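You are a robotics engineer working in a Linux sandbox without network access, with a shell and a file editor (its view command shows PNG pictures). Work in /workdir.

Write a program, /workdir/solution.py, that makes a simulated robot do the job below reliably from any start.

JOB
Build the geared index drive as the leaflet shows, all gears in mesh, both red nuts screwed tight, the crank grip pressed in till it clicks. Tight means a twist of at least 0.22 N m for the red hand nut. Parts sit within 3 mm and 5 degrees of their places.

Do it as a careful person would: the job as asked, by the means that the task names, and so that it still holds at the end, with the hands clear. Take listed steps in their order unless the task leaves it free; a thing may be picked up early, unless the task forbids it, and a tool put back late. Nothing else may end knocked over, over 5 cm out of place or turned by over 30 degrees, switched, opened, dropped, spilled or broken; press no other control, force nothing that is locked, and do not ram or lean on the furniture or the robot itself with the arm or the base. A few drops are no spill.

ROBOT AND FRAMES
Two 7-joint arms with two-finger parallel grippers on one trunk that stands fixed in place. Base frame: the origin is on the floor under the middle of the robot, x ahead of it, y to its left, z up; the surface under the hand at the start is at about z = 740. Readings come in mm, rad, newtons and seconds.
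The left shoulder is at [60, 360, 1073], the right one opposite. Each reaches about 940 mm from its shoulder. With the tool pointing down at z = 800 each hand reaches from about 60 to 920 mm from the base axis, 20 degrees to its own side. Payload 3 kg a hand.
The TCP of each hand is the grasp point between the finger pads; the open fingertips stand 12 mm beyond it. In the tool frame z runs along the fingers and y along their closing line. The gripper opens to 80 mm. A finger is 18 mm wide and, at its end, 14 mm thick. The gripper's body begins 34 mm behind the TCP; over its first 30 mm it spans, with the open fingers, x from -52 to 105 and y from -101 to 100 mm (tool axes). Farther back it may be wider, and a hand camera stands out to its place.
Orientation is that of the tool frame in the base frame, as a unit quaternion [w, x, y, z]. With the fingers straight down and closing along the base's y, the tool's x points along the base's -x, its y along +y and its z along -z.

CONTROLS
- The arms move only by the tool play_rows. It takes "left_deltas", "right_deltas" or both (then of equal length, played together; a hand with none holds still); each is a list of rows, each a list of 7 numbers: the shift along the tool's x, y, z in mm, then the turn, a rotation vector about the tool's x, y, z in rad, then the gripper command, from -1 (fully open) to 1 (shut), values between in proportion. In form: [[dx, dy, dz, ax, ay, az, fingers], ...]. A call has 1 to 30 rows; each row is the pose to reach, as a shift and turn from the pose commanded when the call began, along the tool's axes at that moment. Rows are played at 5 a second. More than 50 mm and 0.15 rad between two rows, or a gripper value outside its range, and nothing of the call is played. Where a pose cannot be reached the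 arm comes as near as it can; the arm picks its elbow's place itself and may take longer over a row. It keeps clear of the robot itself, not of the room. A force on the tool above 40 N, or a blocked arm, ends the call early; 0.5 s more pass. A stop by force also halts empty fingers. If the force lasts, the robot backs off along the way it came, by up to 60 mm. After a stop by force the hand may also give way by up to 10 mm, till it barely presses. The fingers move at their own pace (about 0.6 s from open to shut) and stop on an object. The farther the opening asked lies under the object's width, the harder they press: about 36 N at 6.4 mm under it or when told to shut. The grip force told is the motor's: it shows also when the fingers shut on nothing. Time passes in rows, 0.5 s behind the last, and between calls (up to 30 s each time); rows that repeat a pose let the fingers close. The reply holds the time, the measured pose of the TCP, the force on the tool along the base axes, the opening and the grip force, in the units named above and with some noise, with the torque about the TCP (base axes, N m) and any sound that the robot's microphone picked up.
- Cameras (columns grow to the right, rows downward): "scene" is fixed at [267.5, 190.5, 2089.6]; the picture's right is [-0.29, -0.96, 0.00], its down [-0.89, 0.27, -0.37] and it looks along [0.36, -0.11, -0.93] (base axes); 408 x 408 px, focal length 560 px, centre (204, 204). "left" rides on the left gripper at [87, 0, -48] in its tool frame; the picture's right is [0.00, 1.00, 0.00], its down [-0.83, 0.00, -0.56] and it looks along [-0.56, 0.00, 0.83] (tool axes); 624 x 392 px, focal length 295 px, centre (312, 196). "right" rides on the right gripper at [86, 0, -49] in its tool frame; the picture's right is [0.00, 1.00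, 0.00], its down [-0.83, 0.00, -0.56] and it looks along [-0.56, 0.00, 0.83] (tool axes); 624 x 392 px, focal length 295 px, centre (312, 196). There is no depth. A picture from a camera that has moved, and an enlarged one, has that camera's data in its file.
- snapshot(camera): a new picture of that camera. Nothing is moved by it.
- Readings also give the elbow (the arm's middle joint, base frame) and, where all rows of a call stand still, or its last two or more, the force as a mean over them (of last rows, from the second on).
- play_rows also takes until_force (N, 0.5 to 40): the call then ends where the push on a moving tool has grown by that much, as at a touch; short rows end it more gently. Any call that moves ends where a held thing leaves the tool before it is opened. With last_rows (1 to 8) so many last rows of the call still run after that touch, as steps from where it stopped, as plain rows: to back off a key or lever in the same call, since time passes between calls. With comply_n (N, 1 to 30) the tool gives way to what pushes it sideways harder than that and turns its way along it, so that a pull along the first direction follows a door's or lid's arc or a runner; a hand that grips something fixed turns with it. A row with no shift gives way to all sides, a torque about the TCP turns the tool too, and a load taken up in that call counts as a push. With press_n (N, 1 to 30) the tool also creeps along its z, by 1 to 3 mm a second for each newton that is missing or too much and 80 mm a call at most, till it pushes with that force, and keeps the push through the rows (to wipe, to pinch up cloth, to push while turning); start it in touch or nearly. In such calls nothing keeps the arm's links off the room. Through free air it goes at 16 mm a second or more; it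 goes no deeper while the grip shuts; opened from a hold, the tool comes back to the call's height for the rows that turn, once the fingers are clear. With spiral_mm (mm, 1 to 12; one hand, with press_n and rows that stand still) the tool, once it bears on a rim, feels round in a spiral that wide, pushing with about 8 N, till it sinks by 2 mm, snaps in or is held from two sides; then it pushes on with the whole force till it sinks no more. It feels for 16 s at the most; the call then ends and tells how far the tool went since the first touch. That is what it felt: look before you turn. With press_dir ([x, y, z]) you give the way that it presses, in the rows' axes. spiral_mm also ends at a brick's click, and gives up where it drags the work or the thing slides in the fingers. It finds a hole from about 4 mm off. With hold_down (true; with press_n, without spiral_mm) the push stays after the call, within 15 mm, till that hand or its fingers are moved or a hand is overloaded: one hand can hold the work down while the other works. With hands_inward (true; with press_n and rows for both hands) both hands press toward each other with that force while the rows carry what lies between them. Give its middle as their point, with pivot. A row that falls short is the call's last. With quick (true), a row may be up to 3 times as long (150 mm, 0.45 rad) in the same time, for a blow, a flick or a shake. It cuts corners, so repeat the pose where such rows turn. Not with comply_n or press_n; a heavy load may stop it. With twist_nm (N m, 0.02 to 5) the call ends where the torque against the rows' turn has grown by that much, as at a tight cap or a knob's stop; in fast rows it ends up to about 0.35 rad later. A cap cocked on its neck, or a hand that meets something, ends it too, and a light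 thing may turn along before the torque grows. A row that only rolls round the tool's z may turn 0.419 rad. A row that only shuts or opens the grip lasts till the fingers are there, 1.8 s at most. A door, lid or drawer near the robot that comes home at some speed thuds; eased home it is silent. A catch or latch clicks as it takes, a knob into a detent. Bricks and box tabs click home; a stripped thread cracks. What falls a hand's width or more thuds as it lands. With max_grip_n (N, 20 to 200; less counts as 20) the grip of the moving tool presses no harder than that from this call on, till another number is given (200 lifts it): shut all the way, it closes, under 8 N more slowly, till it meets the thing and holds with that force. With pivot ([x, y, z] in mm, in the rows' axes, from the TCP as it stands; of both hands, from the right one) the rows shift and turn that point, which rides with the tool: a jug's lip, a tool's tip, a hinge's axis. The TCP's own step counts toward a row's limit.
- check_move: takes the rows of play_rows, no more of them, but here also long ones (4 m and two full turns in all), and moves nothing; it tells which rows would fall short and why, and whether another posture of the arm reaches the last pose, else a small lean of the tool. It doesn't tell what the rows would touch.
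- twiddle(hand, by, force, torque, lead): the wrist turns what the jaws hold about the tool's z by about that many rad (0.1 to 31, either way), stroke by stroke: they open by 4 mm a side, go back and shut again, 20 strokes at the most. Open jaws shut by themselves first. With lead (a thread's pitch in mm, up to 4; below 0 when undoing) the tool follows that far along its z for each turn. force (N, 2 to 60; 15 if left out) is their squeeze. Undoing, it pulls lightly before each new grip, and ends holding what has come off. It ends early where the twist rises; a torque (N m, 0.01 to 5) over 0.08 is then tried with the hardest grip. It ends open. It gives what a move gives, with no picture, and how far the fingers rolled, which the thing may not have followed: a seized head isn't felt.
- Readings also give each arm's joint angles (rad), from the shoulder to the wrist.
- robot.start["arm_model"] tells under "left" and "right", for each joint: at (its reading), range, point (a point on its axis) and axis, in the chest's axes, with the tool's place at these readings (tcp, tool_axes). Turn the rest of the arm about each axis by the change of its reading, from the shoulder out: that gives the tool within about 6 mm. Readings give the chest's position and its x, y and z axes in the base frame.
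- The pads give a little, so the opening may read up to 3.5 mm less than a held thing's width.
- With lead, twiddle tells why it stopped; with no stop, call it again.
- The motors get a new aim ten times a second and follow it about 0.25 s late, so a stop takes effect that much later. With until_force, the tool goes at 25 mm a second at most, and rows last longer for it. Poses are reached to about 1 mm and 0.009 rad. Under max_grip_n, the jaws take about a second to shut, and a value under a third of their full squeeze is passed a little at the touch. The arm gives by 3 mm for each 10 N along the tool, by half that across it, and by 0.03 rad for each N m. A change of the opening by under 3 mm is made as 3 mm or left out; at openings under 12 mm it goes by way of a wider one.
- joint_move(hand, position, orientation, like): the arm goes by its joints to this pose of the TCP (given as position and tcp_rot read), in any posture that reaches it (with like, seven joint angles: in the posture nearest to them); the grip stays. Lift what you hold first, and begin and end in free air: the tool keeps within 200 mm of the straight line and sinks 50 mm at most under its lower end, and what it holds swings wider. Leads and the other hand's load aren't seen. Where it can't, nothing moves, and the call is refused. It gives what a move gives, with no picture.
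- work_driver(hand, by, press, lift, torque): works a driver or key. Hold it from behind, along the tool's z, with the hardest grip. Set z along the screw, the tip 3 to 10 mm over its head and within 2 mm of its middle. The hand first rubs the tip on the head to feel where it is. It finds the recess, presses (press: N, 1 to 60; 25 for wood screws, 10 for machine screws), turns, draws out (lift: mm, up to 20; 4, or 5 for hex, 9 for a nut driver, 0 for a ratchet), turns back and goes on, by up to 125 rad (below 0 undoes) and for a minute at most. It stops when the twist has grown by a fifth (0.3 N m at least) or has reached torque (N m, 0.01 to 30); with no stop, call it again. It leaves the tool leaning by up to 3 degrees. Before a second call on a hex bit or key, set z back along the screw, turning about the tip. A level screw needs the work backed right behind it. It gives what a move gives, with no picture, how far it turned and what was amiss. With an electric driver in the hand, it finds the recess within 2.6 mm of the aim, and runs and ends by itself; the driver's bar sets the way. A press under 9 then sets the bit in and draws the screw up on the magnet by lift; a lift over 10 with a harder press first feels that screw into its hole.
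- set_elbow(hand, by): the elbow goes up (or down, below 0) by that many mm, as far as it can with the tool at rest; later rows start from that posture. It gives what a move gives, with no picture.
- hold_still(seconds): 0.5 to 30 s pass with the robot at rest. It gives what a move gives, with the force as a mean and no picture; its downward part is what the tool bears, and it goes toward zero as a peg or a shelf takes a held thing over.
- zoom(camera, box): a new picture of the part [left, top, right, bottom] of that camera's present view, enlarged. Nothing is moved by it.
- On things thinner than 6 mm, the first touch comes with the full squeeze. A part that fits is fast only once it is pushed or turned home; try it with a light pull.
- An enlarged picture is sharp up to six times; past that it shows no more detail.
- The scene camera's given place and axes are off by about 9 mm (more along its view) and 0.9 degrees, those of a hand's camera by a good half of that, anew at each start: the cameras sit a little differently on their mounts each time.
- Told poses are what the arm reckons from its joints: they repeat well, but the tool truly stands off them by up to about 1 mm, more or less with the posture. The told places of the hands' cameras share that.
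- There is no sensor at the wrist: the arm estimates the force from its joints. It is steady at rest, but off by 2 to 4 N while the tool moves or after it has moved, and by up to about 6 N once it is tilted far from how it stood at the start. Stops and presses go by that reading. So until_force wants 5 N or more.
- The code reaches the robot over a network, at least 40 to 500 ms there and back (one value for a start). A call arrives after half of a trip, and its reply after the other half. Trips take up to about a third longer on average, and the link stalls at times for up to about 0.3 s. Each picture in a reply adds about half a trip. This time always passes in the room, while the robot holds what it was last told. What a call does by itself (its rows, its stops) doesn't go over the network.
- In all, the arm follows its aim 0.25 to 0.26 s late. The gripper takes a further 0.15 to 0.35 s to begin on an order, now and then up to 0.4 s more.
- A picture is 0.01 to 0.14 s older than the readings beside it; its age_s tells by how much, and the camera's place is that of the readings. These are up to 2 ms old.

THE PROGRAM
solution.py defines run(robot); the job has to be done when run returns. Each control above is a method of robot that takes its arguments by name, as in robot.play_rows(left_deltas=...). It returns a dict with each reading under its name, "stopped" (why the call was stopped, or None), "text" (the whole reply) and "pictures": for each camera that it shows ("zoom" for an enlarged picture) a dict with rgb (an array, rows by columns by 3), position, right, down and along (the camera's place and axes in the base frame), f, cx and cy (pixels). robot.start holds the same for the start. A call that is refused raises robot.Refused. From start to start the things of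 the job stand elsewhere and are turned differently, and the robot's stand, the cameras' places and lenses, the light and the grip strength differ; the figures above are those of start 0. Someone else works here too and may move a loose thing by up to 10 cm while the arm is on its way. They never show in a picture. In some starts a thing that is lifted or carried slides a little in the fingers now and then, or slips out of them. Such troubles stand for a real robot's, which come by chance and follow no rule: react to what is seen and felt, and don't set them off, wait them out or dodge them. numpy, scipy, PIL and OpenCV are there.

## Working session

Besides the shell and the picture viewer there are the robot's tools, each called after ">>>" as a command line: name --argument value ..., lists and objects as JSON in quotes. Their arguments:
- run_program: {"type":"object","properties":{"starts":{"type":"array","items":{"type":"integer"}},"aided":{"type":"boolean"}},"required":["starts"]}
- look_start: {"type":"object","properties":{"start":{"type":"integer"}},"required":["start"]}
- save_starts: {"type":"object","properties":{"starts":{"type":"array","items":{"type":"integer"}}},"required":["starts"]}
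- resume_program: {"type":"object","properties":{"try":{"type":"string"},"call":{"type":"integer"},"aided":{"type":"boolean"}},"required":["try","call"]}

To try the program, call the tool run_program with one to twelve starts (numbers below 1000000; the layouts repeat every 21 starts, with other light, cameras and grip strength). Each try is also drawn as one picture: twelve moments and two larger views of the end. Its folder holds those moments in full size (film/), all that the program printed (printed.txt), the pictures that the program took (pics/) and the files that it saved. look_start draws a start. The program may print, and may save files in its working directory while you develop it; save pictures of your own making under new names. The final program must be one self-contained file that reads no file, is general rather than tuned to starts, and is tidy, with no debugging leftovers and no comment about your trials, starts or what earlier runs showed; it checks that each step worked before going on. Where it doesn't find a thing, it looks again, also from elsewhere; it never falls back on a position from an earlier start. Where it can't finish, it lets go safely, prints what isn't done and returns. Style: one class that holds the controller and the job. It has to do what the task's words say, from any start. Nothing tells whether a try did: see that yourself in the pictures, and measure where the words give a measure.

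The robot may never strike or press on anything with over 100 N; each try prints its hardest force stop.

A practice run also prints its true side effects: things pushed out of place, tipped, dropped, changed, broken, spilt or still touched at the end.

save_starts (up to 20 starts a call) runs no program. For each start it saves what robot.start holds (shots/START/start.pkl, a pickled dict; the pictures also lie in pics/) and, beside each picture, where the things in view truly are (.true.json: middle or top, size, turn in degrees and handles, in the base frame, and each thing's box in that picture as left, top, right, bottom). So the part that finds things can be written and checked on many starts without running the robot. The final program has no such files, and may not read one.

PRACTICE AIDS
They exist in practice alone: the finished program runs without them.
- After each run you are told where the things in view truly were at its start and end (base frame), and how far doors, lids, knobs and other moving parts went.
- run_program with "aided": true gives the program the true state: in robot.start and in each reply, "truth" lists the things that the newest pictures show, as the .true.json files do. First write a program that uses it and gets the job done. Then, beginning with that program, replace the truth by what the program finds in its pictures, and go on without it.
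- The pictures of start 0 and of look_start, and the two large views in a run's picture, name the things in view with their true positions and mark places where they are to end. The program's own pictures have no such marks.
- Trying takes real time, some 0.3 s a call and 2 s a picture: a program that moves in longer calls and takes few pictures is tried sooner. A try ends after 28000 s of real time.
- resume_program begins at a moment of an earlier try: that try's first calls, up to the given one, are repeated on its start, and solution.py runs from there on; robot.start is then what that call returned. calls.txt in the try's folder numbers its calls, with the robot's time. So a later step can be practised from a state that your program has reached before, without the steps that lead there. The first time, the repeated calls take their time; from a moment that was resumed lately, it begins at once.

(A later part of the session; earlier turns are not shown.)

View /tmp/m1.png

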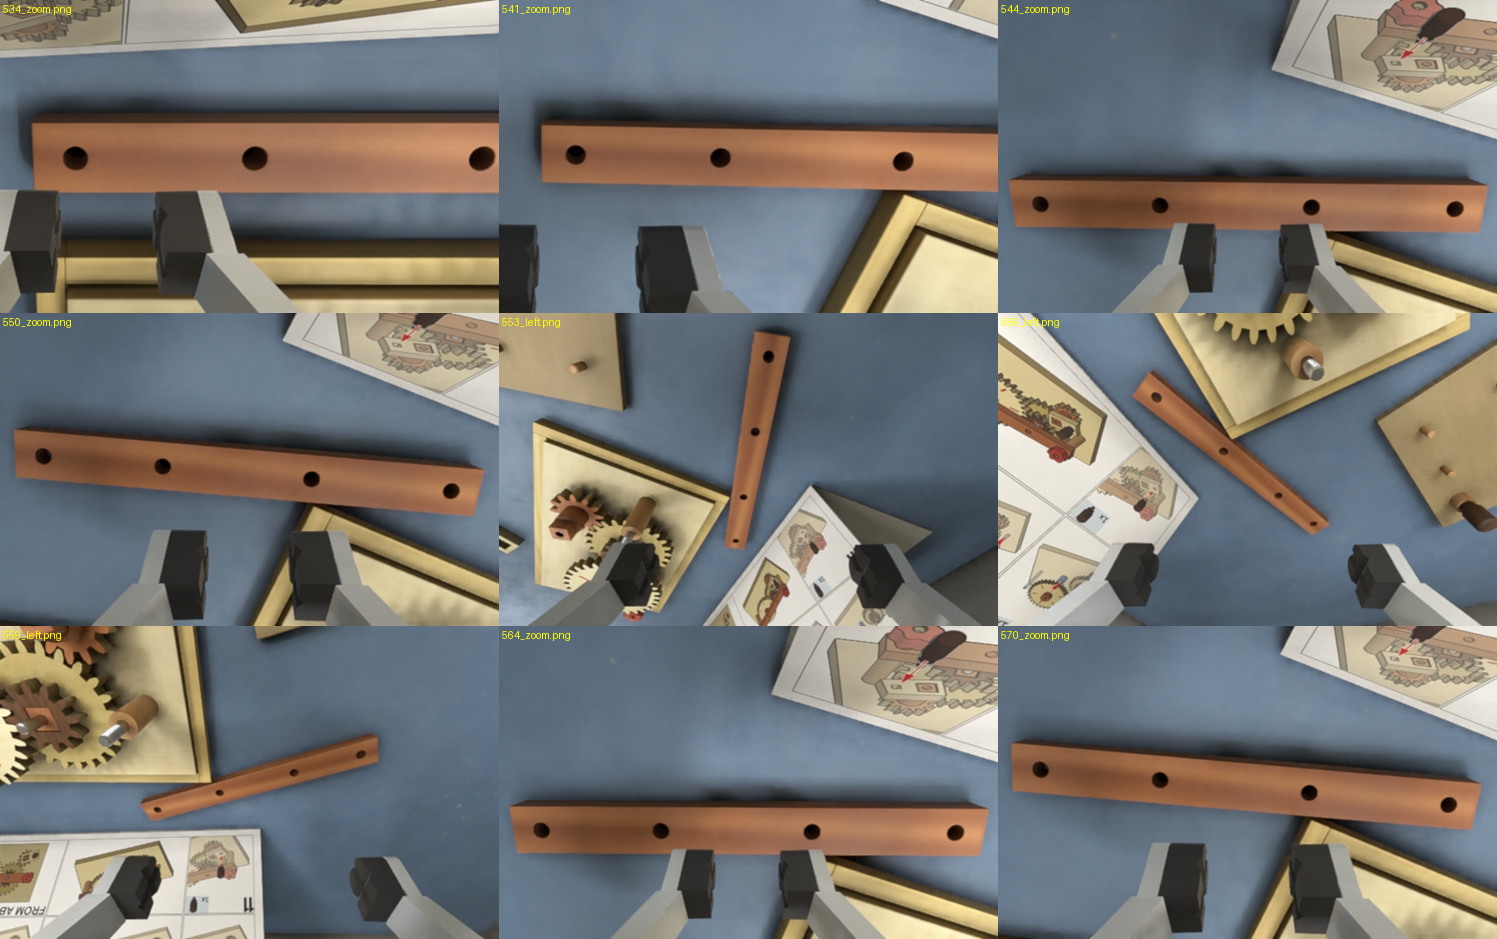

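```bash
cd /workdir && ls && cat build.py && cat main_std.py && ls main_* && ls runs/036_start4214 && grep -n "DBG" job.py | head -40
```

```text
build.py
cal0.pkl
chk.py
crk.py
debug.py
devtools.py
e1.py
e2.py
e3.py
ed.py
explore_lib.py
final_v1.py
final_v2.py
job.py
job_v1.py
job_v2.py
job_v3.py
job_v4.py
job_v5.py
job_v6.py
job_v7.py
job_v8.py
lg.sh
lib.py
main_crank.py
main_dev.py
main_drop.py
main_flip.py
main_one.py
main_std.py
main_stress.py
mont.py
o1.txt
o2.txt
parts.py
pics
runs
shots
showlog.py
sl.sh
solution.py
start0
stray.py
stray_v1.py
stray_v2.py
t1.py
t10.py
t11.py
t12.py
t13.py
t14.py
t15.py
t16.py
t17.py
t18.py
t19.py
t2.py
t20.py
t21.py
t22.py
t23.py
t24.py
t25.py
t26.py
t27.py
t28.py
t29.py
t3.py
t30.py
t31.py
t32.py
t33.py
t34.py
t35.py
t36.py
t37.py
t38.py
t39.py
t4.py
t40.py
t41.py
t42.py
t5.py
t6.py
t7.py
t8.py
t9.py
tr.sh
tru.py
unused.py
vis.py
import sys,os,pickle,base64,zlib
# build.py [final] | build.py [ckpt.pkl]
final=len(sys.argv)>1 and sys.argv[1]=='final'
src=''.join(open(f).read() for f in ('vis.py','parts.py','stray.py','job.py'))
clean=''.join(l for l in src.splitlines(True) if '#DBG' not in l)
open('lib.py','w').write(src)
if final: src=clean
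else:
    src+='\n\n'+open('debug.py').read()
    if len(sys.argv)>1:
        d=pickle.load(open(sys.argv[1],'rb')); print('resume at call',d['n'])
        if 'start' not in d:
            import numpy as np
            st=pickle.load(open('shots/0/start.pkl','rb')); d['start']={**st,'pictures':{h:{**p,'rgb':np.zeros_like(p['rgb'])} for h,p in st['pictures'].items() if h!='scene'}}
        b=pickle.dumps(d)
        src+=f"\nCK = pickle.loads(zlib.decompress(base64.b64decode({base64.b64encode(zlib.compress(b))!r})))\n"
    else: src+="\nCK = None\n"
    src+=open('main_dev.py').read()
open('solution.py','w').write(src)
def run(robot):
    b = begin(robot)
    try:
        b.run()
    except Exception:
        print(traceback.format_exc())
main_crank.py
main_dev.py
main_drop.py
main_flip.py
main_one.py
main_std.py
main_stress.py
calls.txt
film
film.png
pics
printed.txt
solution.py
309:            self.note("  close", height, (self.tool(hand) @ foot - goal @ foot)[:3, 3], np.degrees(turn_of(self.tool(hand) @ inverse(goal))))  #DBG
466:            self.note("base", share, pose)  #DBG
493:            self.note("calibration view", share, pose)  #DBG
510:        self.note("mount", fit.x, np.std(fit.fun), np.abs(fit.fun).max())  #DBG
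526:        self.note("felt", level, self.state[f"{hand}_contact_force"])  #DBG
599:        self.note("spot", sort.name, [(round(m, 2), p[:3, 3].round()) for m, p in found[:6]])  #DBG
629:        self.note("leaflet", self.leaflet[::24 * 5, :2].round().tolist(), "bench", cv2.boundingRect(self.bench))  #DBG
648:        self.note("tumbled", sort.name, share, pose, "spot", spot, views=showing, sort=sort)  #DBG
658:            self.note("checked", sort.name, share, pose, views=showing, sort=sort)  #DBG
698:        self.note("relocate", part.sort.name, share, pose, views=views, sort=part.sort)  #DBG
733:        self.note("hold", part.sort.name, share, pose, "moved", (inverse(view.tool) @ pose)[:3, 3] - part.pose[:3, 3], np.degrees(turn_of(inverse(view.tool) @ pose @ inverse(part.pose))), "width", self.opening(hand), views=[view], sort=part.sort)  #DBG
746:        self.note("base", share, _, pose, views=views[::-1], sort=BASE)  #DBG
764:        self.note("fitted", part.sort.name, share, pose, "local", inverse(self.base) @ pose, len(fits), views=views[::-1], sort=part.sort)  #DBG
913:        self.note("gripped", short, self.opening(hand), self.state[f"{hand}_finger_force"], self.state[f"{hand}_contact_force"])  #DBG
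933:        self.note("rest", rest)  #DBG
963:        self.note("ferry", part.sort.name, _, option.cost, option.hand, option.tilt, part.pose @ option.hold)  #DBG
993:        self.note("nudge", part.sort.name, hand, tool, way, _)  #DBG
1006:        self.note("dragged", self.tool(hand), self.state[f"{hand}_contact_force"])  #DBG
1058:        self.note("slide", hand, part.pose @ hold, "to", poses[-1])  #DBG
1104:                self.note("direct", part.sort.name, plan[0], plan[1].hand, plan[1].tilt, part.pose @ plan[1].hold)  #DBG
1160:        self.note("lined up", self.tool(hand)[:3, 3] - goal[:3, 3], np.degrees(turn_of(self.tool(hand) @ inverse(goal))), "short", short)  #DBG
1165:            self.note("lowered", self.tool(hand)[:3, 3] - goal[:3, 3], self.state[f"{hand}_contact_force"], self.state[f"{hand}_moment"])  #DBG
1201:        self.note("eased", attempt, self.tool(hand)[:3, 3] - goal[:3, 3], self.tool(hand), self.state[f"{hand}_contact_force"])  #DBG
1229:            self.note("twiddled", self.tool(hand), self.height_over(hand, goal), self.opening(hand), reply[f"{hand}_contact_force"], reply[f"{hand}_moment"], repr(reply.get("fingers rolled")), height)  #DBG
1255:            self.note("pressed", force, self.tool(hand), self.height_over(hand, goal), reply[f"{hand}_contact_force"])  #DBG
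1275:        self.note("tip", self.height_over(hand, spot), self.state[f"{hand}_contact_force"], np.degrees(turn))  #DBG
1283:            self.note("turned", self.tool(hand), self.state[f"{hand}_contact_force"])  #DBG
1301:            self.note("lean", share, pose, "local", inverse(self.base) @ pose, views=views, sort=GRIP)  #DBG
1335:                self.note("" if isinstance(trouble, RuntimeError) else traceback.format_exc())  #DBG
1366:            self.checkpoint(part)  #DBG
1370:            self.checkpoint(None)  #DBG
```

```bash
cd /workdir && sed -n 288,400p solution.py && sed -n 698,815p solution.py
```

```text
        share = np.sqrt(np.prod([met[across == side].sum() / (np.sum(across == side) + 1) for side in (0, 1)]))
    return x, share


# ---------------------------------------------------------------- the kit

def gear(teeth, holes=()):
    """A module 4 gear wheel with a tooth on its x axis."""
    flank = np.array([(-5.1, 2.65), (-2.5, 2.75), (0, 2.45), (2, 1.8), (3.6, 1.0)]) + [2 * teeth, 0]
    tooth = np.vstack([flank * [1, -1], flank[::-1]]) @ [1, 1j]
    ring = np.concatenate([tooth * np.exp(2j * np.pi * k / teeth) for k in range(teeth)])
    return prism(np.c_[ring.real, ring.imag], 0, 12, holes, sides=False)


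def lobed():
    a = np.linspace(0, 2 * np.pi, 72, endpoint=False)
    return np.c_[np.cos(a), np.sin(a)] * (16.45 + 1.95 * np.cos(6 * a))[:, None]


def ring_mark(radius, z, at=(0, 0)):
    return prism(circle(radius, at), z - 0.1, z, rims=(1,), sides=False)


def surface_points(solids, step=4.0):
    """Points over a shape's sides and tops, for keeping clear of it."""
    points = []
    for solid in solids:
        ring = ring_samples(solid.outline, step)[0]
        for z in np.linspace(solid.low, solid.high, int((solid.high - solid.low) / 7) + 2):
            points.append(np.c_[ring, np.full(len(ring), z)])
        stride = int(2 * step / solid.cell)
        top = np.argwhere(solid.mask[::stride, ::stride])[:, ::-1] * stride * solid.cell + solid.origin
        points.append(np.c_[top, np.full(len(top), solid.high)])
    return np.vstack(points)


def grasp(width, floor, middle, step=None, first=0.0):
    """Jaws across width, with their tips at height floor and their hold about height middle.

    The closing line lies at first plus any multiple of step degrees (any way if None).
    """
    angles = np.radians(first + np.arange(0, 360, step or 15))
    return SimpleNamespace(width=width, floor=floor, middle=middle, angles=angles)


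def kind(name, solids, face, colour, folds, grasps=()):
    """A sort of thing. face indexes the solid whose top is looked for; it looks the same in folds turns (0: round)."""
    cloud = surface_points(solids)
    corners = len(solids[face].outline)
    pitch = 2 * np.pi / (corners // 10 if corners > 100 else max(2, folds))
    height, radius = max(solid.high for solid in solids), norm(cloud[:, :2]).max()
    return SimpleNamespace(name=name, solids=solids, face=solids[face], colour=np.array(colour), folds=folds,
                           pitch=pitch, grasps=grasps, cloud=cloud, height=height, radius=radius,
                           middle=np.array([0, 0, height / 2]), extent=np.hypot(radius, height / 2))


# Pins of the base, from the middle of its top: x, y, height.
LEFT_STUD, MIDDLE_AXLE, INDEX_AXLE, RIGHT_STUD = (-112, 20, 72), (-45, 20, 52), (39, 20, 52), (118, 20, 72)
CRANK_AXLE = (-81, -42.35, 44)
PINS = LEFT_STUD, MIDDLE_AXLE, INDEX_AXLE, RIGHT_STUD, CRANK_AXLE
BASE_HEIGHT, BOARD_HEIGHT = 18.0, 9.0
BORE = circle(4.2)

# Colours are log(R/G), log(B/G) and log brightness, each less the bench top's.
BASE = kind("base", [prism(oblong(315.9, 206.3), -18, -6.2, sides=False),
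                     prism(oblong(289.4, 179.7), -6.2, -0.5, rims=(1,), sides=False)]
            + [prism(circle(4, pin[:2]), 0, pin[2] - 1) for pin in PINS]
            + [ring_mark(3, pin[2], pin[:2]) for pin in PINS], 0, (0.26, -0.45, 0.45), 1)
BOARD = kind("peg board", [prism(oblong(195, 125), 0, BOARD_HEIGHT)], 0, (0.3, -0.44, 0.08), 2)
BOARD.cloud = np.vstack([BOARD.cloud, list(product((-63, -57, -3, 3, 57, 63), (-35, -30, 30, 35), (16, 23)))])
WHITE_SPACER = kind("white spacer", [prism(circle(11.93), 0, 8, [BORE])], 0, (0.18, -0.18, 0.62), 0,
                    [grasp(24, 2, 5)])
BLUE_SPACER = kind("blue spacer", [prism(circle(11.93), 0, 21, [BORE])], 0, (-0.27, 0.27, -0.16), 0,
                   [grasp(24, 6, 13)])
MIDDLE_GEAR = kind("middle gear", [gear(24), prism(oblong(17.8, 17.8), 12, 24, [BORE])],
                   0, (0.27, -0.54, 0.3), 4, [grasp(18, 13.5, 19, 90)])
CRANK_GEAR = kind("crank gear", [gear(12), prism(circle(12.95), 12, 28),
                                 prism(oblong(17.8, 17.8), 28, 40, [BORE])],
                  0, (0.56, -0.55, -0.14), 4, [grasp(18, 29.5, 35, 90), grasp(26, 14, 21), grasp(54, 2.2, 7, 30, 15)])
PINION = kind("pinion", [gear(12, [oblong(18.8, 18.8)])], 0, (0.45, -0.39, -0.41), 4,
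              [grasp(54, 2.2, 7, 30, 15)])
INDEX_GEAR = kind("index gear", [gear(30), prism(circle(14.95), 12, 23.5, [BORE])]
                  + [prism(apply(flat(0, 0, 0, k * np.pi / 3), np.c_[oblong(14.8, 3.7, (42, 0)), np.zeros(4)])[:, :2],
                           11.9, 12, rims=(1,), sides=False) for k in range(6)],
                  0, (0.23, -0.37, 0.45), 6, [grasp(30, 13.5, 18.5)])
PILLAR = kind("pillar", [prism(circle(9.95), 0, 45, [circle(4.4)])], 0, (0.38, -0.47, 0.2), 0,
              [grasp(20, 31, 38)])
BRIDGE = kind("bridge", [prism(oblong(261.5, 27.8), 0.3, 12, [circle(4.5, (x, 0)) for x in (-115, -48, 36, 115)])],
              0, (0.56, -0.51, -0.05), 1, [grasp(28, 2.2, 7, 180, 90)])
NUT = kind("nut", [prism(circle(9.1), 0, 6.6, rims=(0,)), prism(lobed(), 6.6, 18.4), ring_mark(5.5, 19)],
           1, (0.97, -0.34, -0.12), 6, [grasp(33, 4, 12, 60, 30)])
ARM = kind("crank arm", [prism(oblong(57.8, 31.8), 0, 12, [oblong(18.9, 18.9, (-13, 0)), oblong(8.6, 8.6, (17, 0))])],
           0, (0.25, -0.39, 0.38), 1, [grasp(32, 2.2, 7, 180, 90), grasp(58, 2.2, 7, 180)])
GRIP = kind("crank grip", turned([(0, 0), (0, 3.1), (0.8, 3.9), (10, 3.9), (10, 8), (13.9, 8), (19.1, 10.45),
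                                  (38.9, 10.45), (40.5, 9.3), (42, 6.2), (42, 0)])
            + [prism(circle(10.2), 38.5, 40, rims=(), sides=False)], -1, (0.4, -0.35, -0.62), 0, [grasp(21, 24, 31)])

# The fitted crank arm hangs down a little at its outer end.
DROOP = frame((-13, 0, 6), (0, 0.066, 0)) @ frame((13, 0, -6))

SQUARE_FITS = "pinion", "crank arm", "crank grip"
SLEEVES = "white spacer", "blue spacer", "pillar"
ON_BOARD = *SLEEVES, "crank grip"
TWO_FACED = *SLEEVES, "pinion", "bridge", "crank arm"
BIG_GEARS = "middle gear", "index gear"
BROAD = *BIG_GEARS, "bridge"

# The greatest lean in degrees from which a part rights itself, then the leans at which it stays lying.
RESTING = {"white spacer": (45, 90), "blue spacer": (30, 90), "pillar": (10, 90), "nut": (26, 41, 90, 180),
           "crank gear": (48, 125), "crank grip": (10, 90), "middle gear": (76,), "index gear": (76,)}


# ---------------------------------------------------------------- finding things
SLIDE_OPENING = 24.0
THREAD_PITCH = 1.25
NUT_TORQUE = 0.35
CRANK_TURN = np.radians(195)
VIEW_SPOTS = {"left": ((-190, 0), (50, 60), (60, 280), (-70, 290), (-190, 290)),
              "right": ((50, -280), (-70, -320), (-190, -320))}


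def tool_pose(at, yaw, tilt=0.0):
    """Fingers down, leaning by tilt away from the camera's side; at yaw 0 the camera is on the robot's side."""
    return flat(*at, yaw) @ frame(turn=(0, -tilt, 0)) @ FINGERS_DOWN


def raised(pose, by, up=UP):
    return frame(by * up) @ pose


def leans(pose):
    return lean_of(pose) > 0.005


def heading(tool):
    return np.arctan2(-tool[0, 1], tool[1, 1])


def finger_solids(opening):
    """The fingers, a little oversize, as they hide things from the camera."""
    return [prism(oblong(width, thick, (0, side * (opening / 2 + middle))), low, high)
            for side in (1, -1) for width, thick, middle, low, high in ((21, 16, 8.5, -7, 13.5), (25, 22, 18, -40, -5))]


def hand_boxes(opening):
    """The hand as boxes (middle, half size) in the tool frame; the first two are the pads, short of their tips."""
    pads = [((0, side * (opening / 2 + 7.5), 1.5), (9.5, 7.5, 7.5)) for side in (1, -1)]
    shanks = [((0, side * (opening / 2 + 17.5), -20), (11, 9.5, 14)) for side in (1, -1)]
    return np.array(pads + shanks + [((0, 0, -87), (22, 103, 53)), ((-37, 0, -64), (16, 17, 20)),
                                     ((67, 0, -74), (46, 15, 27)), ((0, 0, -180), (48, 48, 80))])


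def box_gap(points, pose, boxes):
    """Least distance from world points to boxes that stand in the frame pose."""
    local = apply(inverse(pose), points)
    local = local[np.all(np.abs(local) < np.max(np.abs(boxes[:, 0]) + boxes[:, 1], axis=0) + 40, axis=1)]
    outside = np.abs(local[:, None] - boxes[:, 0]) - boxes[:, 1]
    return np.min(norm(outside.clip(0, None)) + outside.max(-1).clip(None, 0), initial=40)


def lowest(pose, boxes):
    return np.min(apply(pose, boxes[:, 0])[:, 2] - boxes[:, 1] @ np.abs(pose[2, :3]))


def bounds(sort):
    low, high = sort.cloud.min(0), sort.cloud.max(0)
    return np.array([[(low + high) / 2, (high - low) / 2]])


def hold_pose(way, angle, tilt=0):
    """The tool in a part's frame for one way of grasping it; the more degrees of tilt, the deeper the pads' corner."""
    if abs(tilt) > 100:
        return frame((0, 0, 2 * way.middle), (np.pi, 0, 0)) @ hold_pose(way, -angle, np.copysign(180, tilt) - tilt)
    side = np.copysign(1, tilt)
    corner = tool_pose((-side * max(9 - abs(tilt) / 5, -6), 0, way.floor), 0, np.radians(tilt))
    return flat(0, 0, 0, angle - np.pi / 2) @ corner @ frame((-side * 9, 0, -FINGERTIP))


def rim_holds(sort):
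    """Holds of a big gear by the tips of two teeth, with the fingers pointing toward its middle."""
    spread = (3 if sort is MIDDLE_GEAR else 2.5) * sort.pitch
    width, depth = 2 * sort.radius * np.sin(spread) + 1.5, sort.radius * np.cos(spread + sort.pitch) + 3.5
    for angle, tilt, turn in product(spread + np.arange(0, 6.28, sort.pitch), range(36, 145, 4), (0, np.pi)):
        slant = np.cos(np.radians(tilt))
        tips = flat(0, 0, 0, angle) @ tool_pose((-depth - 9 * abs(slant), 0, 6 - 5 * slant), 0, np.radians(tilt))
        yield tips @ frame((0, 0, -FINGERTIP), (0, 0, turn)), width, tilt, 6


def holds_at(sort, pose, most_tilt):
    """The holds worth trying on a part at this pose, as (tool in the part's frame, width, tilt, weakness)."""
    tilts = [0] + [side * t for t in (12, 17, 22, 26, 30, 34, *range(38, 180, 8)) for side in (1, -1) if t <= most_tilt]
    level, holds = np.arctan2(pose[2, 0], -pose[2, 1]), []
    for rank, way in enumerate(sort.grasps):
        angles, shallows = way.angles, [0]
        if leans(pose):
            angles = np.r_[angles, [level, level + np.pi] * (len(angles) > 4)]
            angles = angles[np.abs(pose[2, :2] @ [np.cos(angles), np.sin(angles)]) < (0.2 if len(angles) > 4 else 0.45)]
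            shallows = np.linspace(0, min(5, way.middle - way.floor), 3)
        holds += [(hold_pose(way, angle, tilt) @ frame((0, 0, -by)), way.width, tilt, 2 * rank + by)
                  for angle, tilt, by in product(angles, tilts, shallows)]
    if sort.name in BIG_GEARS and lean_of(pose) > 0.3 and most_tilt > 90:
        holds += [hold for hold in rim_holds(sort) if abs((pose @ hold[0])[2, 1]) < 0.2]
    elif abs(pose[2, 2]) < 0.15 and most_tilt > 90 and sort is not BRIDGE:
        for turn, tilt, aside in product((0, np.pi), (0, 0.35, -0.35, -0.7), (0, 5, -5)):
            by_ends = tool_pose(apply(pose, sort.middle), np.arctan2(-pose[0, 2], pose[1, 2]) + turn, tilt)
            hold = inverse(pose) @ by_ends @ frame((aside, 0, -6 - 4 * abs(tilt)))
            holds.append((hold, sort.height, 90, 9 + abs(aside)))
    return [hold for hold in holds if (pose @ hold[0])[2, 2] < -np.cos(MOST_TILT)]


def set_down(sort, hold, opening):
    """How best to let go of a part held like this over the origin: the cost, its pose then and once settled."""
    def grounded(pose):
        return raised(pose, -np.min(apply(pose, sort.cloud)[:, 2]))

    if abs(hold[2, 1]) > 0.7:
        pose = grounded(FINGERS_DOWN @ inverse(hold))
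        return SimpleNamespace(cost=60, pose=pose, settled=pose)
    rights, *lies = RESTING.get(sort.name, (35,))
    rests = [(lean, 0) for lean in range(0, rights + 1, 2)] + list(product(range(-12, 17, 4), lies))
    options = []
    for (off, rest), side in product(rests, (1, -1)):
        pose, settled = (grounded(frame(turn=np.radians(side * lean) * hold[:3, 1])) for lean in (rest + off, rest))
        drop = max(0, 4 - lowest(pose @ hold, hand_boxes(opening)))
        if drop < 4 and (pose @ hold)[2, 2] < -np.cos(MOST_TILT):
            cost = abs(off) / 3 + 3 * drop + (30 + rest / 3 if rest else 100 * (sort is GRIP))
            foot = sort.cloud[apply(pose, sort.cloud)[:, 2] < 0.3].mean(0)
            pose = frame((*(apply(settled, foot) - apply(pose, foot))[:2], drop)) @ pose
            options.append(SimpleNamespace(cost=cost, pose=pose, settled=settled))
    return min(options, key=lambda option: option.cost, default=None)
```

```bash
cd /workdir && sed -n 842,1106p solution.py
```

```text
class Builder:
    """Finds the kit with the hand cameras and builds the drive in the leaflet's order."""

    def __init__(self, robot):
        self.robot = robot
        self.state = dict(robot.start)
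        self.jaw = {hand: 80.0 for hand in SIDE}
        self.mount = {hand: np.eye(4) for hand in SIDE}
        self.cameras = {hand: make_view(robot.start["pictures"][hand]) for hand in SIDE}
        self.lens = {hand: inverse(self.tool(hand)) @ self.cameras[hand].told for hand in SIDE}
        self.looks = {hand: 1 for hand in SIDE}
        self.at_rest = True
        self.active = "left"
        self.arms = {hand: self.measure_arm(hand) for hand in SIDE}
        self.base = None
        self.bench = None
        self.leaflet = np.zeros((0, 3))
        self.felt = np.zeros((0, 3))
        self.mishaps = []
        self.board = self.new_part(BOARD)
        middle = self.new_part(MIDDLE_GEAR, MIDDLE_AXLE, 8)
        crank = self.new_part(CRANK_GEAR, CRANK_AXLE, 8, middle)
        pinion = self.new_part(PINION, MIDDLE_AXLE, 20, middle)
        arm = self.new_part(ARM, CRANK_AXLE, 36, crank)
        self.parts = [self.new_part(WHITE_SPACER, MIDDLE_AXLE, 0), self.new_part(WHITE_SPACER, CRANK_AXLE, 0),
                      self.new_part(BLUE_SPACER, INDEX_AXLE, 0), middle, crank, pinion,
                      self.new_part(INDEX_GEAR, INDEX_AXLE, 21, pinion),
                      self.new_part(PILLAR, LEFT_STUD, 0), self.new_part(PILLAR, RIGHT_STUD, 0),
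                      self.new_part(BRIDGE, (3, 20, 72), 45),
                      self.new_part(NUT, LEFT_STUD, 57), self.new_part(NUT, RIGHT_STUD, 57),
                      arm, self.new_part(GRIP, CRANK_AXLE, 38, arm)]

    @staticmethod
    def new_part(sort, pin=None, level=0, mate=None):
        """pose is in the world while loose, in the tool while in hand, and in the base's frame once fitted."""
        return SimpleNamespace(sort=sort, pin=pin, level=level, mate=mate, pose=None, last_seen=None, doubts=[],
                               hand=None, width=0, fitted=False, done=False)

    # ------------------------------------------------------------ arms

    def call(self, control, **arguments):
        reply = getattr(self.robot, control)(**arguments)
        self.state.update(reply)
        self.at_rest = control == "hold_still"
        return reply

    def tool(self, hand):
        w, x, y, z = self.state[f"{hand}_tcp_rot"]
        return frame(self.state[f"{hand}_position"], Rotation.from_quat([x, y, z, w]).as_rotvec())

    def opening(self, hand):
        return self.state[f"{hand}_gripper_width"]

    def measure_arm(self, hand):
        model = self.state["arm_model"][hand]
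        shoulder, elbow, wrist = np.array(model["point"])[[0, 3, 4]]
        offset = np.array(model["tcp"]) - wrist
        along = abs(offset @ model["axis"][6])
        return SimpleNamespace(shoulder=self.state["chest position"] + shoulder @ np.array(self.state["chest axes"]),
                               span=norm(elbow - shoulder) + norm(wrist - elbow), along=along,
                               across=np.sqrt(offset @ offset - along ** 2), roll=model["range"][6])

    def wrist(self, hand, tool):
        """Where the middle of the wrist stands at this pose, about."""
        arm, axis = self.arms[hand], tool[:3, 2]
        flange = tool[:3, 3] - arm.along * axis
        back = arm.shoulder - flange - (arm.shoulder - flange) @ axis * axis
        return flange + arm.across * back / norm(back)

    def spare_reach(self, hand, tool):
        """How far the arm is from being stretched out at this pose."""
        return self.arms[hand].span - norm(self.wrist(hand, tool) - self.arms[hand].shoulder)

    def wrist_room(self, hand, tool):
        """How far the middle of the wrist stays from the tops of the base's pins."""
        return norm(apply(self.base, PINS) - self.wrist(hand, tool)).min()

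    def roll(self, hand, tool):
        """The last joint's angle at this pose, about, and the arm's bearing."""
        arm = self.arms[hand]
        line = tool[:3, 3] - arm.along * tool[:3, 2] - arm.shoulder
        bearing, middle = np.arctan2(line[1], line[0]), np.mean(arm.roll)
        return middle + wrap(SIDE[hand] * (heading(tool) - bearing) - middle), bearing

    def reaches(self, hand, tool, spare=8):
        low, high = self.arms[hand].roll
        return (self.spare_reach(hand, tool) > spare and low + 0.2 < self.roll(hand, tool)[0] < high - 0.1
                and tool[2, 2] < -np.cos(MOST_TILT + 0.05) and self.wrist_room(hand, tool) > 78)

    def pulled_in(self, hand, tool, spare=25):
        """The pose, slid toward the shoulder as far as it takes to reach it."""
        toward = (self.arms[hand].shoulder - tool[:3, 3]) * [1, 1, 0]
        for _ in range(80):
            if self.spare_reach(hand, tool) > spare:
                break
            tool = frame(5 * toward / norm(toward)) @ tool
        return tool

    def between(self, hand, start, goal, step, pace=1.0):
        """Poses up to goal, turning the way that the wrist allows; pace above 1 turns late, below 1 early."""
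        yaws = [bearing + SIDE[hand] * roll for roll, bearing in (self.roll(hand, start), self.roll(hand, goal))]
        first, last = (flat(0, 0, 0, -yaw) @ pose for yaw, pose in zip(yaws, (start, goal)))
        lean = turn_of(inverse(first) @ last)
        line = goal[:3, 3] - start[:3, 3]
        turn = np.hypot(yaws[1] - yaws[0], norm(lean)) * max(1, pace)
        count = int(max(norm(line) * max(1, 1 / pace) / step, turn / min(0.13, step / 200))) + 1
        poses = []
        for t in np.arange(1, count + 1) / count:
            gone, turned = (t, t ** pace) if pace >= 1 else (t ** (1 / pace), t)
            pose = flat(0, 0, 0, yaws[0] + turned * (yaws[1] - yaws[0])) @ first @ frame(turn=turned * lean)
            pose[:3, 3] = start[:3, 3] + gone * line
            poses.append(pose)
        return poses

    def play(self, hand, steps, **options):
        """Play poses given in the tool's present frame; a held thing that gets away ends the step."""
        rows = [[*map(float, step[:3, 3]), *map(float, turn_of(step)), 1 - self.jaw[hand] / 40] for step in steps]
        reply = self.call("play_rows", **{f"{hand}_deltas": rows}, **options)
        part = self.held(hand)
        if part and ("left the tool" in (reply["stopped"] or "") or self.opening(hand) < 0.8 * part.width - 2):
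            self.lose(part)
            self.set_jaws(hand, part.width + 6)
            raise RuntimeError(f"the {part.sort.name} slipped out of the fingers")
        return reply

    def bear(self, hand, steps, force, **options):
        """Play steps while pushing straight down with this force."""
        return self.play(hand, steps, press_n=force, press_dir=[float(v) for v in -self.tool(hand)[2, :3]], **options)

    def follow(self, hand, poses, **options):
        """Go through world poses; returns why the arm stopped early, if it did."""
        for i in range(0, len(poses), 22):
            back = inverse(self.tool(hand))
            reply = self.play(hand, [back @ pose for pose in poses[i:i + 22]], **options)
            if reply["stopped"]:
                return reply["stopped"]
        return None

    def move(self, hand, goal, step=40, **options):
        return self.follow(hand, self.between(hand, self.tool(hand), goal, step), **options)

    def rise(self, hand, by, step=15, **options):
        return self.move(hand, raised(self.tool(hand), by), step, **options)

    def close_in(self, hand, goal, heights, up=UP, **options):
        """Sink toward goal by way of these heights, mending the place each time; the joints stick if they go back."""
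        foot = frame(self.held(hand).pose[:3, 3] if self.held(hand) else (0, 0, 0))
        for height in heights:
            aim = raised(goal, height, up)
            askew = turn_of(inverse(aim) @ self.tool(hand))
            if norm(askew) < 0.009:
                aim = aim @ foot @ frame(turn=askew) @ inverse(foot)
            if self.move(hand, aim, 5 if options else 10, **options):
                break

    def set_jaws(self, hand, opening):
        self.jaw[hand] = float(np.clip(opening, 0, 80))
        self.play(hand, [np.eye(4)])

    def route(self, hand, goal, step, pace, bend):
        """Poses from over the hand to over goal that stay in reach and just clear what stands between, or None."""
        start, cloud = self.tool(hand), self.obstacles()
        poses = [start] + self.between(hand, start, goal, step, pace)
        shifts = -bend * np.sin(np.linspace(0, np.pi, len(poses)))
        poses = [self.pulled_in(hand, frame((x, 0, 0)) @ pose, 5) for pose, x in zip(poses, shifts)]
        if bend and min(self.inland(pose[:2, 3]) for pose in poses) < 70:
            return None
        levels = []
        for pose in poses:
            near = cloud[norm(cloud[:, :2] - pose[:2, 3]) < 270]
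            floor = min(start[2, 3], goal[2, 3]) if self.held(hand) else max(pose[2, 3], self.bench_level() + 75)
            clear = (z for z in floor + np.arange(0, 260, 8) if self.gap(hand, raised(pose, z - pose[2, 3]), near) > 12)
            levels.append(next(clear, None))
            if levels[-1] is None:
                return None
        levels = np.r_[max(levels[0], start[2, 3]), levels[1:-1], max(levels[-1], goal[2, 3])]
        levels = np.minimum(np.maximum.accumulate(levels), np.maximum.accumulate(levels[::-1])[::-1])
        return [raised(pose, z - pose[2, 3]) for pose, z in zip(poses, maximum_filter1d(levels, 3))]

    def travel(self, hand, goal):
        """Go to goal, carrying no higher than need be: round the front of the pins rather than over them."""
        step, ways, routes = 44, [(1, 0), (2.5, 0), (0.4, 0)], []
        if self.held(hand):
            step, ways = 26, ways + [(1, 60), (1, 110)] * int(norm((goal - self.tool(hand))[:2, 3]) > 150)
        for pace, bend in ways:
            if route := self.route(hand, goal, step, pace, bend):
                heights = np.array([pose[2, 3] for pose in route]) - self.bench_level()
                routes.append((heights.mean() + bend / 15 + 2 * (pace != 1), route))
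                if not self.held(hand) and heights.max() < max(heights[0], heights[-1], 150) + 20:
                    break
        if not routes:
            raise RuntimeError("no clear way for the hand")
        route = min(routes, key=lambda r: r[0])[1]
        corners = [self.tool(hand), route[0], *route, route[-1], goal]
        poses = [pose for a, b in zip(corners, corners[1:]) for pose in self.between(hand, a, b, step + 3)]
        stopped = self.follow(hand, poses)
        if stopped or norm(self.tool(hand)[:3, 3] - goal[:3, 3]) > 8:
            self.mishaps.append((hand, goal))
            raise RuntimeError(f"the {hand} hand didn't get there ({stopped})")

    def park(self, hand):
        """Take the hand to its own side, and unwind the arm there if it has twisted."""
        place = self.arms[hand].shoulder + [590, 110 * SIDE[hand], -70]
        if norm(self.tool(hand)[:3, 3] - place) > 20:
            self.travel(hand, tool_pose(place, 0))
            posture = self.state[f"{hand}_joint angles"]
            if max(abs(posture[0]), abs(posture[2])) > 1.1:
                self.call("joint_move", hand=hand, position=place.tolist(), orientation=[0, 0, 1, 0],
                          like=self.robot.start[f"{hand}_joint angles"])

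    def take_turn(self, hand):
        """Get the other hand out of this one's way."""
        self.active = hand
        self.park("left" if hand == "right" else "right")

    # ------------------------------------------------------------ what stands where

    def bench_level(self):
        return 740.0 if self.base is None else self.base[2, 3] - BASE_HEIGHT

    def inland(self, at):
        """How far a spot is from the bench top's edge."""
        return cv2.pointPolygonTest(self.bench, (float(at[0]), float(at[1])), True)

    def held(self, hand):
        return next((part for part in self.parts if part.hand == hand), None)

    def pose_of(self, part):
        if part.hand:
            return self.tool(part.hand) @ part.pose
        return self.base @ part.pose if part.fitted else part.pose

    def lose(self, part):
        """Forget where the part is; the search for it begins where it last was."""
        at = apply(self.pose_of(part), part.sort.middle)
        part.last_seen = np.r_[at[:2], min(at[2], self.bench_level() + 35)]
        part.pose, part.hand, part.fitted = None, None, False

    def standing(self, *but):
        """Sort and pose of each known thing that isn't in a hand."""
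        but = [id(thing) for thing in but]
        things = [(p.sort, self.pose_of(p)) for p in self.parts + [self.board]
                  if p.pose is not None and not p.hand and id(p) not in but]
        return things + ([] if self.base is None or id(BASE) in but else [(BASE, self.base)])

    def loose(self, but=None):
        """The parts that lie about at a known place."""
        return [p for p in self.parts if p is not but and p.pose is not None and not (p.fitted or p.hand)]

    def obstacles(self, *but):
        return np.vstack([self.leaflet, self.felt] + [apply(pose, sort.cloud) for sort, pose in self.standing(*but)])

    def hand_gap(self, tool, opening, cloud):
        boxes = hand_boxes(opening)
        return min(box_gap(cloud, tool, boxes), lowest(tool, boxes) - self.bench_level())

    def gap(self, hand, tool, cloud):
        """Room round the hand and what it carries."""
        gap, part = self.hand_gap(tool, self.opening(hand), cloud), self.held(hand)
        if part:
            pose, boxes = tool @ part.pose, bounds(part.sort)
            gap = min(gap, box_gap(cloud, pose, boxes), lowest(pose, boxes) - self.bench_level())
        return gap
```

```bash
cd /workdir && cat debug.py devtools.py && ls runs | tail -60 | tr '\n' ' ' && ls shots && grep -l "slide_plan" t*.py
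```

```text
import pickle, time, base64, zlib, traceback
np.set_printoptions(suppress=True, precision=2, linewidth=250)
def _fmt(a):
    if isinstance(a, np.ndarray) and a.shape == (4, 4):
        return f"<{a[0,3]:.1f} {a[1,3]:.1f} {a[2,3]:.1f} yaw {np.degrees(yaw_of(a)):.1f} lean {np.degrees(lean_of(a)):.1f}>"
    if isinstance(a, (float, np.floating)): return f"{a:.2f}"
    return str(a).replace("np.float64", "").replace("np.float32", "").replace("array", "")
class Dev(Builder):
    count = 0; calls = 0; t0 = time.time(); out = []
    def note(self, *a, views=None, sort=None):
        tag = ""
        if views:
            Dev.count += 1
            pose = next(x for x in a if isinstance(x, np.ndarray) and x.shape == (4, 4))
            v = views[0]; img = v.image.clip(0, 255).astype(np.uint8).copy()
            for p in visible_edges(v, sort.solids, pose)[1]:
                cv2.circle(img, tuple(int(t) for t in np.round(p * 16)), 10, (255, 0, 255), -1, cv2.LINE_AA, 4)
            tag = f"o{Dev.count:03d}"
            cv2.imwrite(f"{tag}_{a[0]}_{sort.name.replace(' ', '_')}.jpg", img[..., ::-1])
            pickle.dump(dict(tag=a[0], sort=sort.name, pose=pose, views=[dict(image=cv2.imencode('.png', w.image.clip(0,255).round().astype(np.uint8))[1], told=w.told, pose=w.pose, f=w.f, centre=w.centre, size=w.size, tool=w.tool) for w in views],
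                             width=dict(left=self.opening('left'), right=self.opening('right')), state=self.dump()), open(f"{tag}.pkl", "wb"))
        self.log(f"[{self.robot.n} {self.state['clock']:.0f}s]", tag, *map(_fmt, a))
    def log(self, *a):
        with open("log.txt", "a") as f: print(*a, file=f)
    def dump(self):
        ps = [dict((k, v) for k, v in vars(p).items() if k not in ("sort", "mate", "pin", "level")) for p in self.parts + [self.board]]
        return dict(parts=ps, n=self.robot.n, **{k: getattr(self, k) for k in KEEP})
    def checkpoint(self, part):
        i = -1 if part is None else [p is part for p in self.parts].index(True)
        if self.resumed and i < self.resumed[0]: return
        self.save(f"ck{i + 1:02d}")
    resumed = None
    def survey(self):
        if not self.resumed or self.bench is None: super().survey()
    def make_room(self):
        if not self.resumed or not self.parts[0].done: super().make_room()
    def save(self, name):
        pickle.dump(dict(self.dump(), start=slim(self.robot.start)), open(name + ".pkl", "wb"))
        self.note("CHECKPOINT", name, f"real {time.time() - Dev.t0:.0f}s")
    def recover(self, attempt):
        if attempt: self.save(f"tr{self.robot.n:04d}")
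        super().recover(attempt)
    def restore(self, d):
        for k in KEEP:
            if k in d: setattr(self, k, d[k])
        for p, q in zip(self.parts + [self.board], d["parts"]): vars(p).update({"done": q["fitted"], "doubts": [], **q})
KEEP = ("active", "jaw", "mount", "lens", "base", "bench", "leaflet", "arms", "felt", "looks", "mishaps")
def slim(start):
    return {**start, "pictures": {h: {**p, "rgb": np.zeros_like(p["rgb"])} for h, p in start["pictures"].items() if h != "scene"}}
def begin(robot, Dev=Dev):
    r = Counter(robot)
    if CK is None: return Dev(r)
    r.start = CK["start"]; r.n = CK["n"]
    b = Dev(r); b.restore(CK); b.state.update(robot.start); b.resumed = [sum(p.done for p in b.parts)]
    return b
class Counter:
    def __init__(s, robot): s.r = robot; s.n = 0; s.start = robot.start; s.Refused = robot.Refused
    def __getattr__(s, k):
        f = getattr(s.r, k)
        def g(**kw):
            s.n += 1
            r = f(**kw)
            h = kw.get("hand") or kw.get("camera") or ("left" if "left_deltas" in kw else "right")
            if h in SIDE and h + "_position" in r:
                rows = kw.get(h + "_deltas")
                with open("trace.txt", "a") as o: print(s.n, k, h, r["clock"], r[h + "_position"], "F", r[h + "_contact_force"], "M", r[h + "_moment"], "w", r[h + "_gripper_width"], r[h + "_finger_force"], "q", r[h + "_joint angles"], (len(rows), np.round(rows[-1], 2).tolist()) if rows else "", {a: b for a, b in kw.items() if "deltas" not in a}, (r["stopped"] or "")[:70], file=o)
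            if r.get("truth") and k in ("zoom", "snapshot"):
                with open("truth.txt", "a") as o: print(s.n, "; ".join(f"{t['name']} {t['centre']} y{t['yaw']:.0f} t{t['tilt']}" for t in r["truth"] if "centre" in t), file=o)
            extra = [l for l in r["text"].split("\n") if l != r["stopped"] and not l.startswith(("stops so far", "clock", "left_", "right_", "chest", "left joints", "right joints", "taken")) and "f, cx and cy" not in l]
            if extra or r["stopped"]:
                with open("log.txt", "a") as o: print(f"   <{s.n} {k}>", r["stopped"], extra, file=o)
            return r
        return g
_print = print
def print(*a, **k):
    _print(*a, **k)
    if "file" not in k:
        with open("log.txt", "a") as f: _print("!!", *a, file=f)
from lib import *
import pickle
from PIL import Image
np.set_printoptions(suppress=True,precision=3,linewidth=200)
def overlay(view,solids,pose,sc=1,img=None,col=(255,0,255)):
    if img is None:
        img=cv2.resize(view.image.clip(0,255).astype(np.uint8),None,fx=sc,fy=sc,interpolation=cv2.INTER_CUBIC)
    _,px,n,_=visible_edges(view,solids,pose)
    for p in (px+.5)*sc-.5:
        cv2.circle(img,tuple(np.round(p*16).astype(int)),10,col,-1,cv2.LINE_AA,4)
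    return img
def montage(ims,cols,fn):
    w=max(m.shape[1] for m in ims);h=max(m.shape[0] for m in ims)
    o=np.zeros((h*((len(ims)+cols-1)//cols),w*cols,3),np.uint8)
    for k,m in enumerate(ims): o[(k//cols)*h:(k//cols)*h+m.shape[0],(k%cols)*w:(k%cols)*w+m.shape[1]]=m
    Image.fromarray(o).save(fn)
def back(view,px,z):
    d=view.pose[:3,:3]@np.r_[(np.array(px)-view.centre)/view.f,1]; o=view.pose[:3,3]
    return o+d*(z-o[2])/d[2]
SORTS={k.name:k for k in (BASE,BOARD,WHITE_SPACER,BLUE_SPACER,MIDDLE_GEAR,CRANK_GEAR,PINION,INDEX_GEAR,PILLAR,BRIDGE,NUT,ARM,GRIP)}
def load_obs(fn):
    d=pickle.load(open(fn,'rb')); vs=[]
    for w in d['views']:
        v=SimpleNamespace(**w); v.image=cv2.imdecode(w['image'],1).astype(np.float32); v.blockers=[]; vs.append(v)
    d['views']=vs; d['sort']=SORTS[d['sort']]
    return d
def P(a): return f"<{a[0,3]:.2f} {a[1,3]:.2f} {a[2,3]:.2f} yaw {np.degrees(yaw_of(a)):.2f} lean {np.degrees(lean_of(a)):.2f}>"
def fit_shape(make, p0, sp, obs, reaches=(3,2,1,.6,.5), pose_sp=(1,1,.15,0,0,.03)):
    """obs: list of (views, pose). make(p)->solids with a constant number of edge samples locally"""
    p=np.array(p0,float); sp=np.array(sp,float); poses=[o[1].copy() for o in obs]; ps=np.array(pose_sp,float)
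    X=np.zeros((len(obs),6)); z=np.zeros(len(p))
    for reach in reaches:
        rows=[];ms=[];ws=[];sc=[]
        sol=make(p); alt=[make(p+d) for d in np.diag(np.full(len(p),.05))]
        for k,(vs,P0) in enumerate(obs):
            pose=P0@frame(X[k,:3]*ps[:3],X[k,3:]*ps[3:])
            for v in vs:
                pts,px,n,_=visible_edges(v,sol,pose)
                if len(pts)<8: continue
                eye=apply(inverse(pose),v.pose[:3,3]); per=v.f/np.median(apply(inverse(v.pose),apply(pose,pts))[:,2])
                w=int(np.clip(round(reach*per),2,60)); off,wt=nearest_edges(v,px,n,w)
                J=np.zeros((len(pts),len(p)+6*len(obs)))
                from scipy.spatial import cKDTree
                for j,a in enumerate(alt):
                    q,_=edges_of(a,eye,0.03); i=cKDTree(q).query(pts)[1]
                    q0,_=edges_of(sol,eye,0.03); i0=cKDTree(q0).query(pts)[1]
                    J[:,j]=((project(v,apply(pose,q[i]))-project(v,apply(pose,q0[i0])))*n).sum(1)/.05*sp[j]
                for j in range(6):
                    d=np.zeros(6); d[j]=1e-3*ps[j]
                    J[:,len(p)+6*k+j]=((project(v,apply(pose@frame(d[:3],d[3:]),pts))-px)*n).sum(1)*1e3
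                rows.append(J);ms.append(off);ws.append(wt);sc.append(np.full(len(pts),.3*w))
        J=np.vstack(rows);m=np.concatenate(ms);wt=np.concatenate(ws);s=np.concatenate(sc)
        cur=np.r_[z,X.ravel()]; st=np.zeros(J.shape[1])
        for _ in range(6):
            w=wt/(1+((m-J@st)/s)**2)**2/(2*s)**2
            st=np.linalg.solve((J.T*w)@J+np.eye(len(st)),J.T@(w*m)-cur)
        cur+=st; z=cur[:len(p)]; X=cur[len(p):].reshape(-1,6); p=np.array(p0)+z*sp
        print(reach,p.round(2),np.mean((np.abs(m-J@st)<1.6*s)*np.minimum(1,2*wt)).round(2))
    return p,[o[1]@frame(X[k,:3]*ps[:3],X[k,3:]*ps[3:]) for k,o in enumerate(obs)]
import json
def load_pic(fn):
    j=json.load(open(fn[:-4]+'.json')); 
    p=dict(j); p['rgb']=np.array(Image.open(fn).convert('RGB'))
    return p
def builder_from(state,width=None,start=0):
    s0=pickle.load(open(f'shots/{start}/start.pkl','rb'))
    b=Builder(SimpleNamespace(start=s0)); b.note=lambda *a,**k:None
    for k,v in state.items():
        if k not in('parts','n'): setattr(b,k,v)
    for p,q in zip(b.parts+[b.board],state['parts']): vars(p).update(q)
    return b
def screen_obs(d,but):
    b=builder_from(d['state'])
    for v in d['views']:
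        h=min(SIDE,key=lambda h:norm((v.told@b.mount[h]-v.pose).ravel())); v.fingers=finger_solids(d['width'][h])
    if but=='own': but=min((p for p in b.parts if p.sort is d['sort'] and p.pose is not None),key=lambda p:norm((d['views'][0].tool@p.pose if p.hand else b.pose_of(p))[:3,3]-d['pose'][:3,3]))
    b.screened(d['views'],but); return b
026_start112 026_start113 026_start114 026_start115 027_start111 028_start106 029_start126 029_start127 029_start128 029_start129 029_start130 029_start131 029_start132 029_start133 029_start134 029_start135 029_start136 030_start148 030_start150 030_start151 031_start148 032_start127 033_start11 033_start12 033_start13 033_start14 033_start15 033_start16 033_start17 033_start18 033_start19 033_start20 034_start2100 034_start2101 034_start2102 034_start2103 034_start2104 034_start2105 034_start2106 034_start2107 034_start2108 034_start2109 034_start2110 034_start2111 035_start14 035_start151 035_start2101 035_start2106 036_start4201 036_start4206 036_start4211 036_start4212 036_start4213 036_start4214 036_start4215 036_start4216 036_start4217 036_start4218 036_start4219 036_start4220 0
1
10
11
2
3
4
5
6
7
8
9
t10.py
t37.py
```

```bash
cd /workdir; cat runs/036_start4214/pics/544_zoom.json; ls runs/036_start4214/pics | grep -v -E 'png|[a-z]\.json' | head
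```

```text
{"position": [894.0, 290.3, 885.8], "right": [0.3263, -0.9453, -0.0002], "down": [-0.9308, -0.3212, 0.1745], "along": [-0.1649, -0.0567, -0.9846], "f": 319.1, "cx": 305.0, "cy": 180.0, "age_s": 0.013}
```

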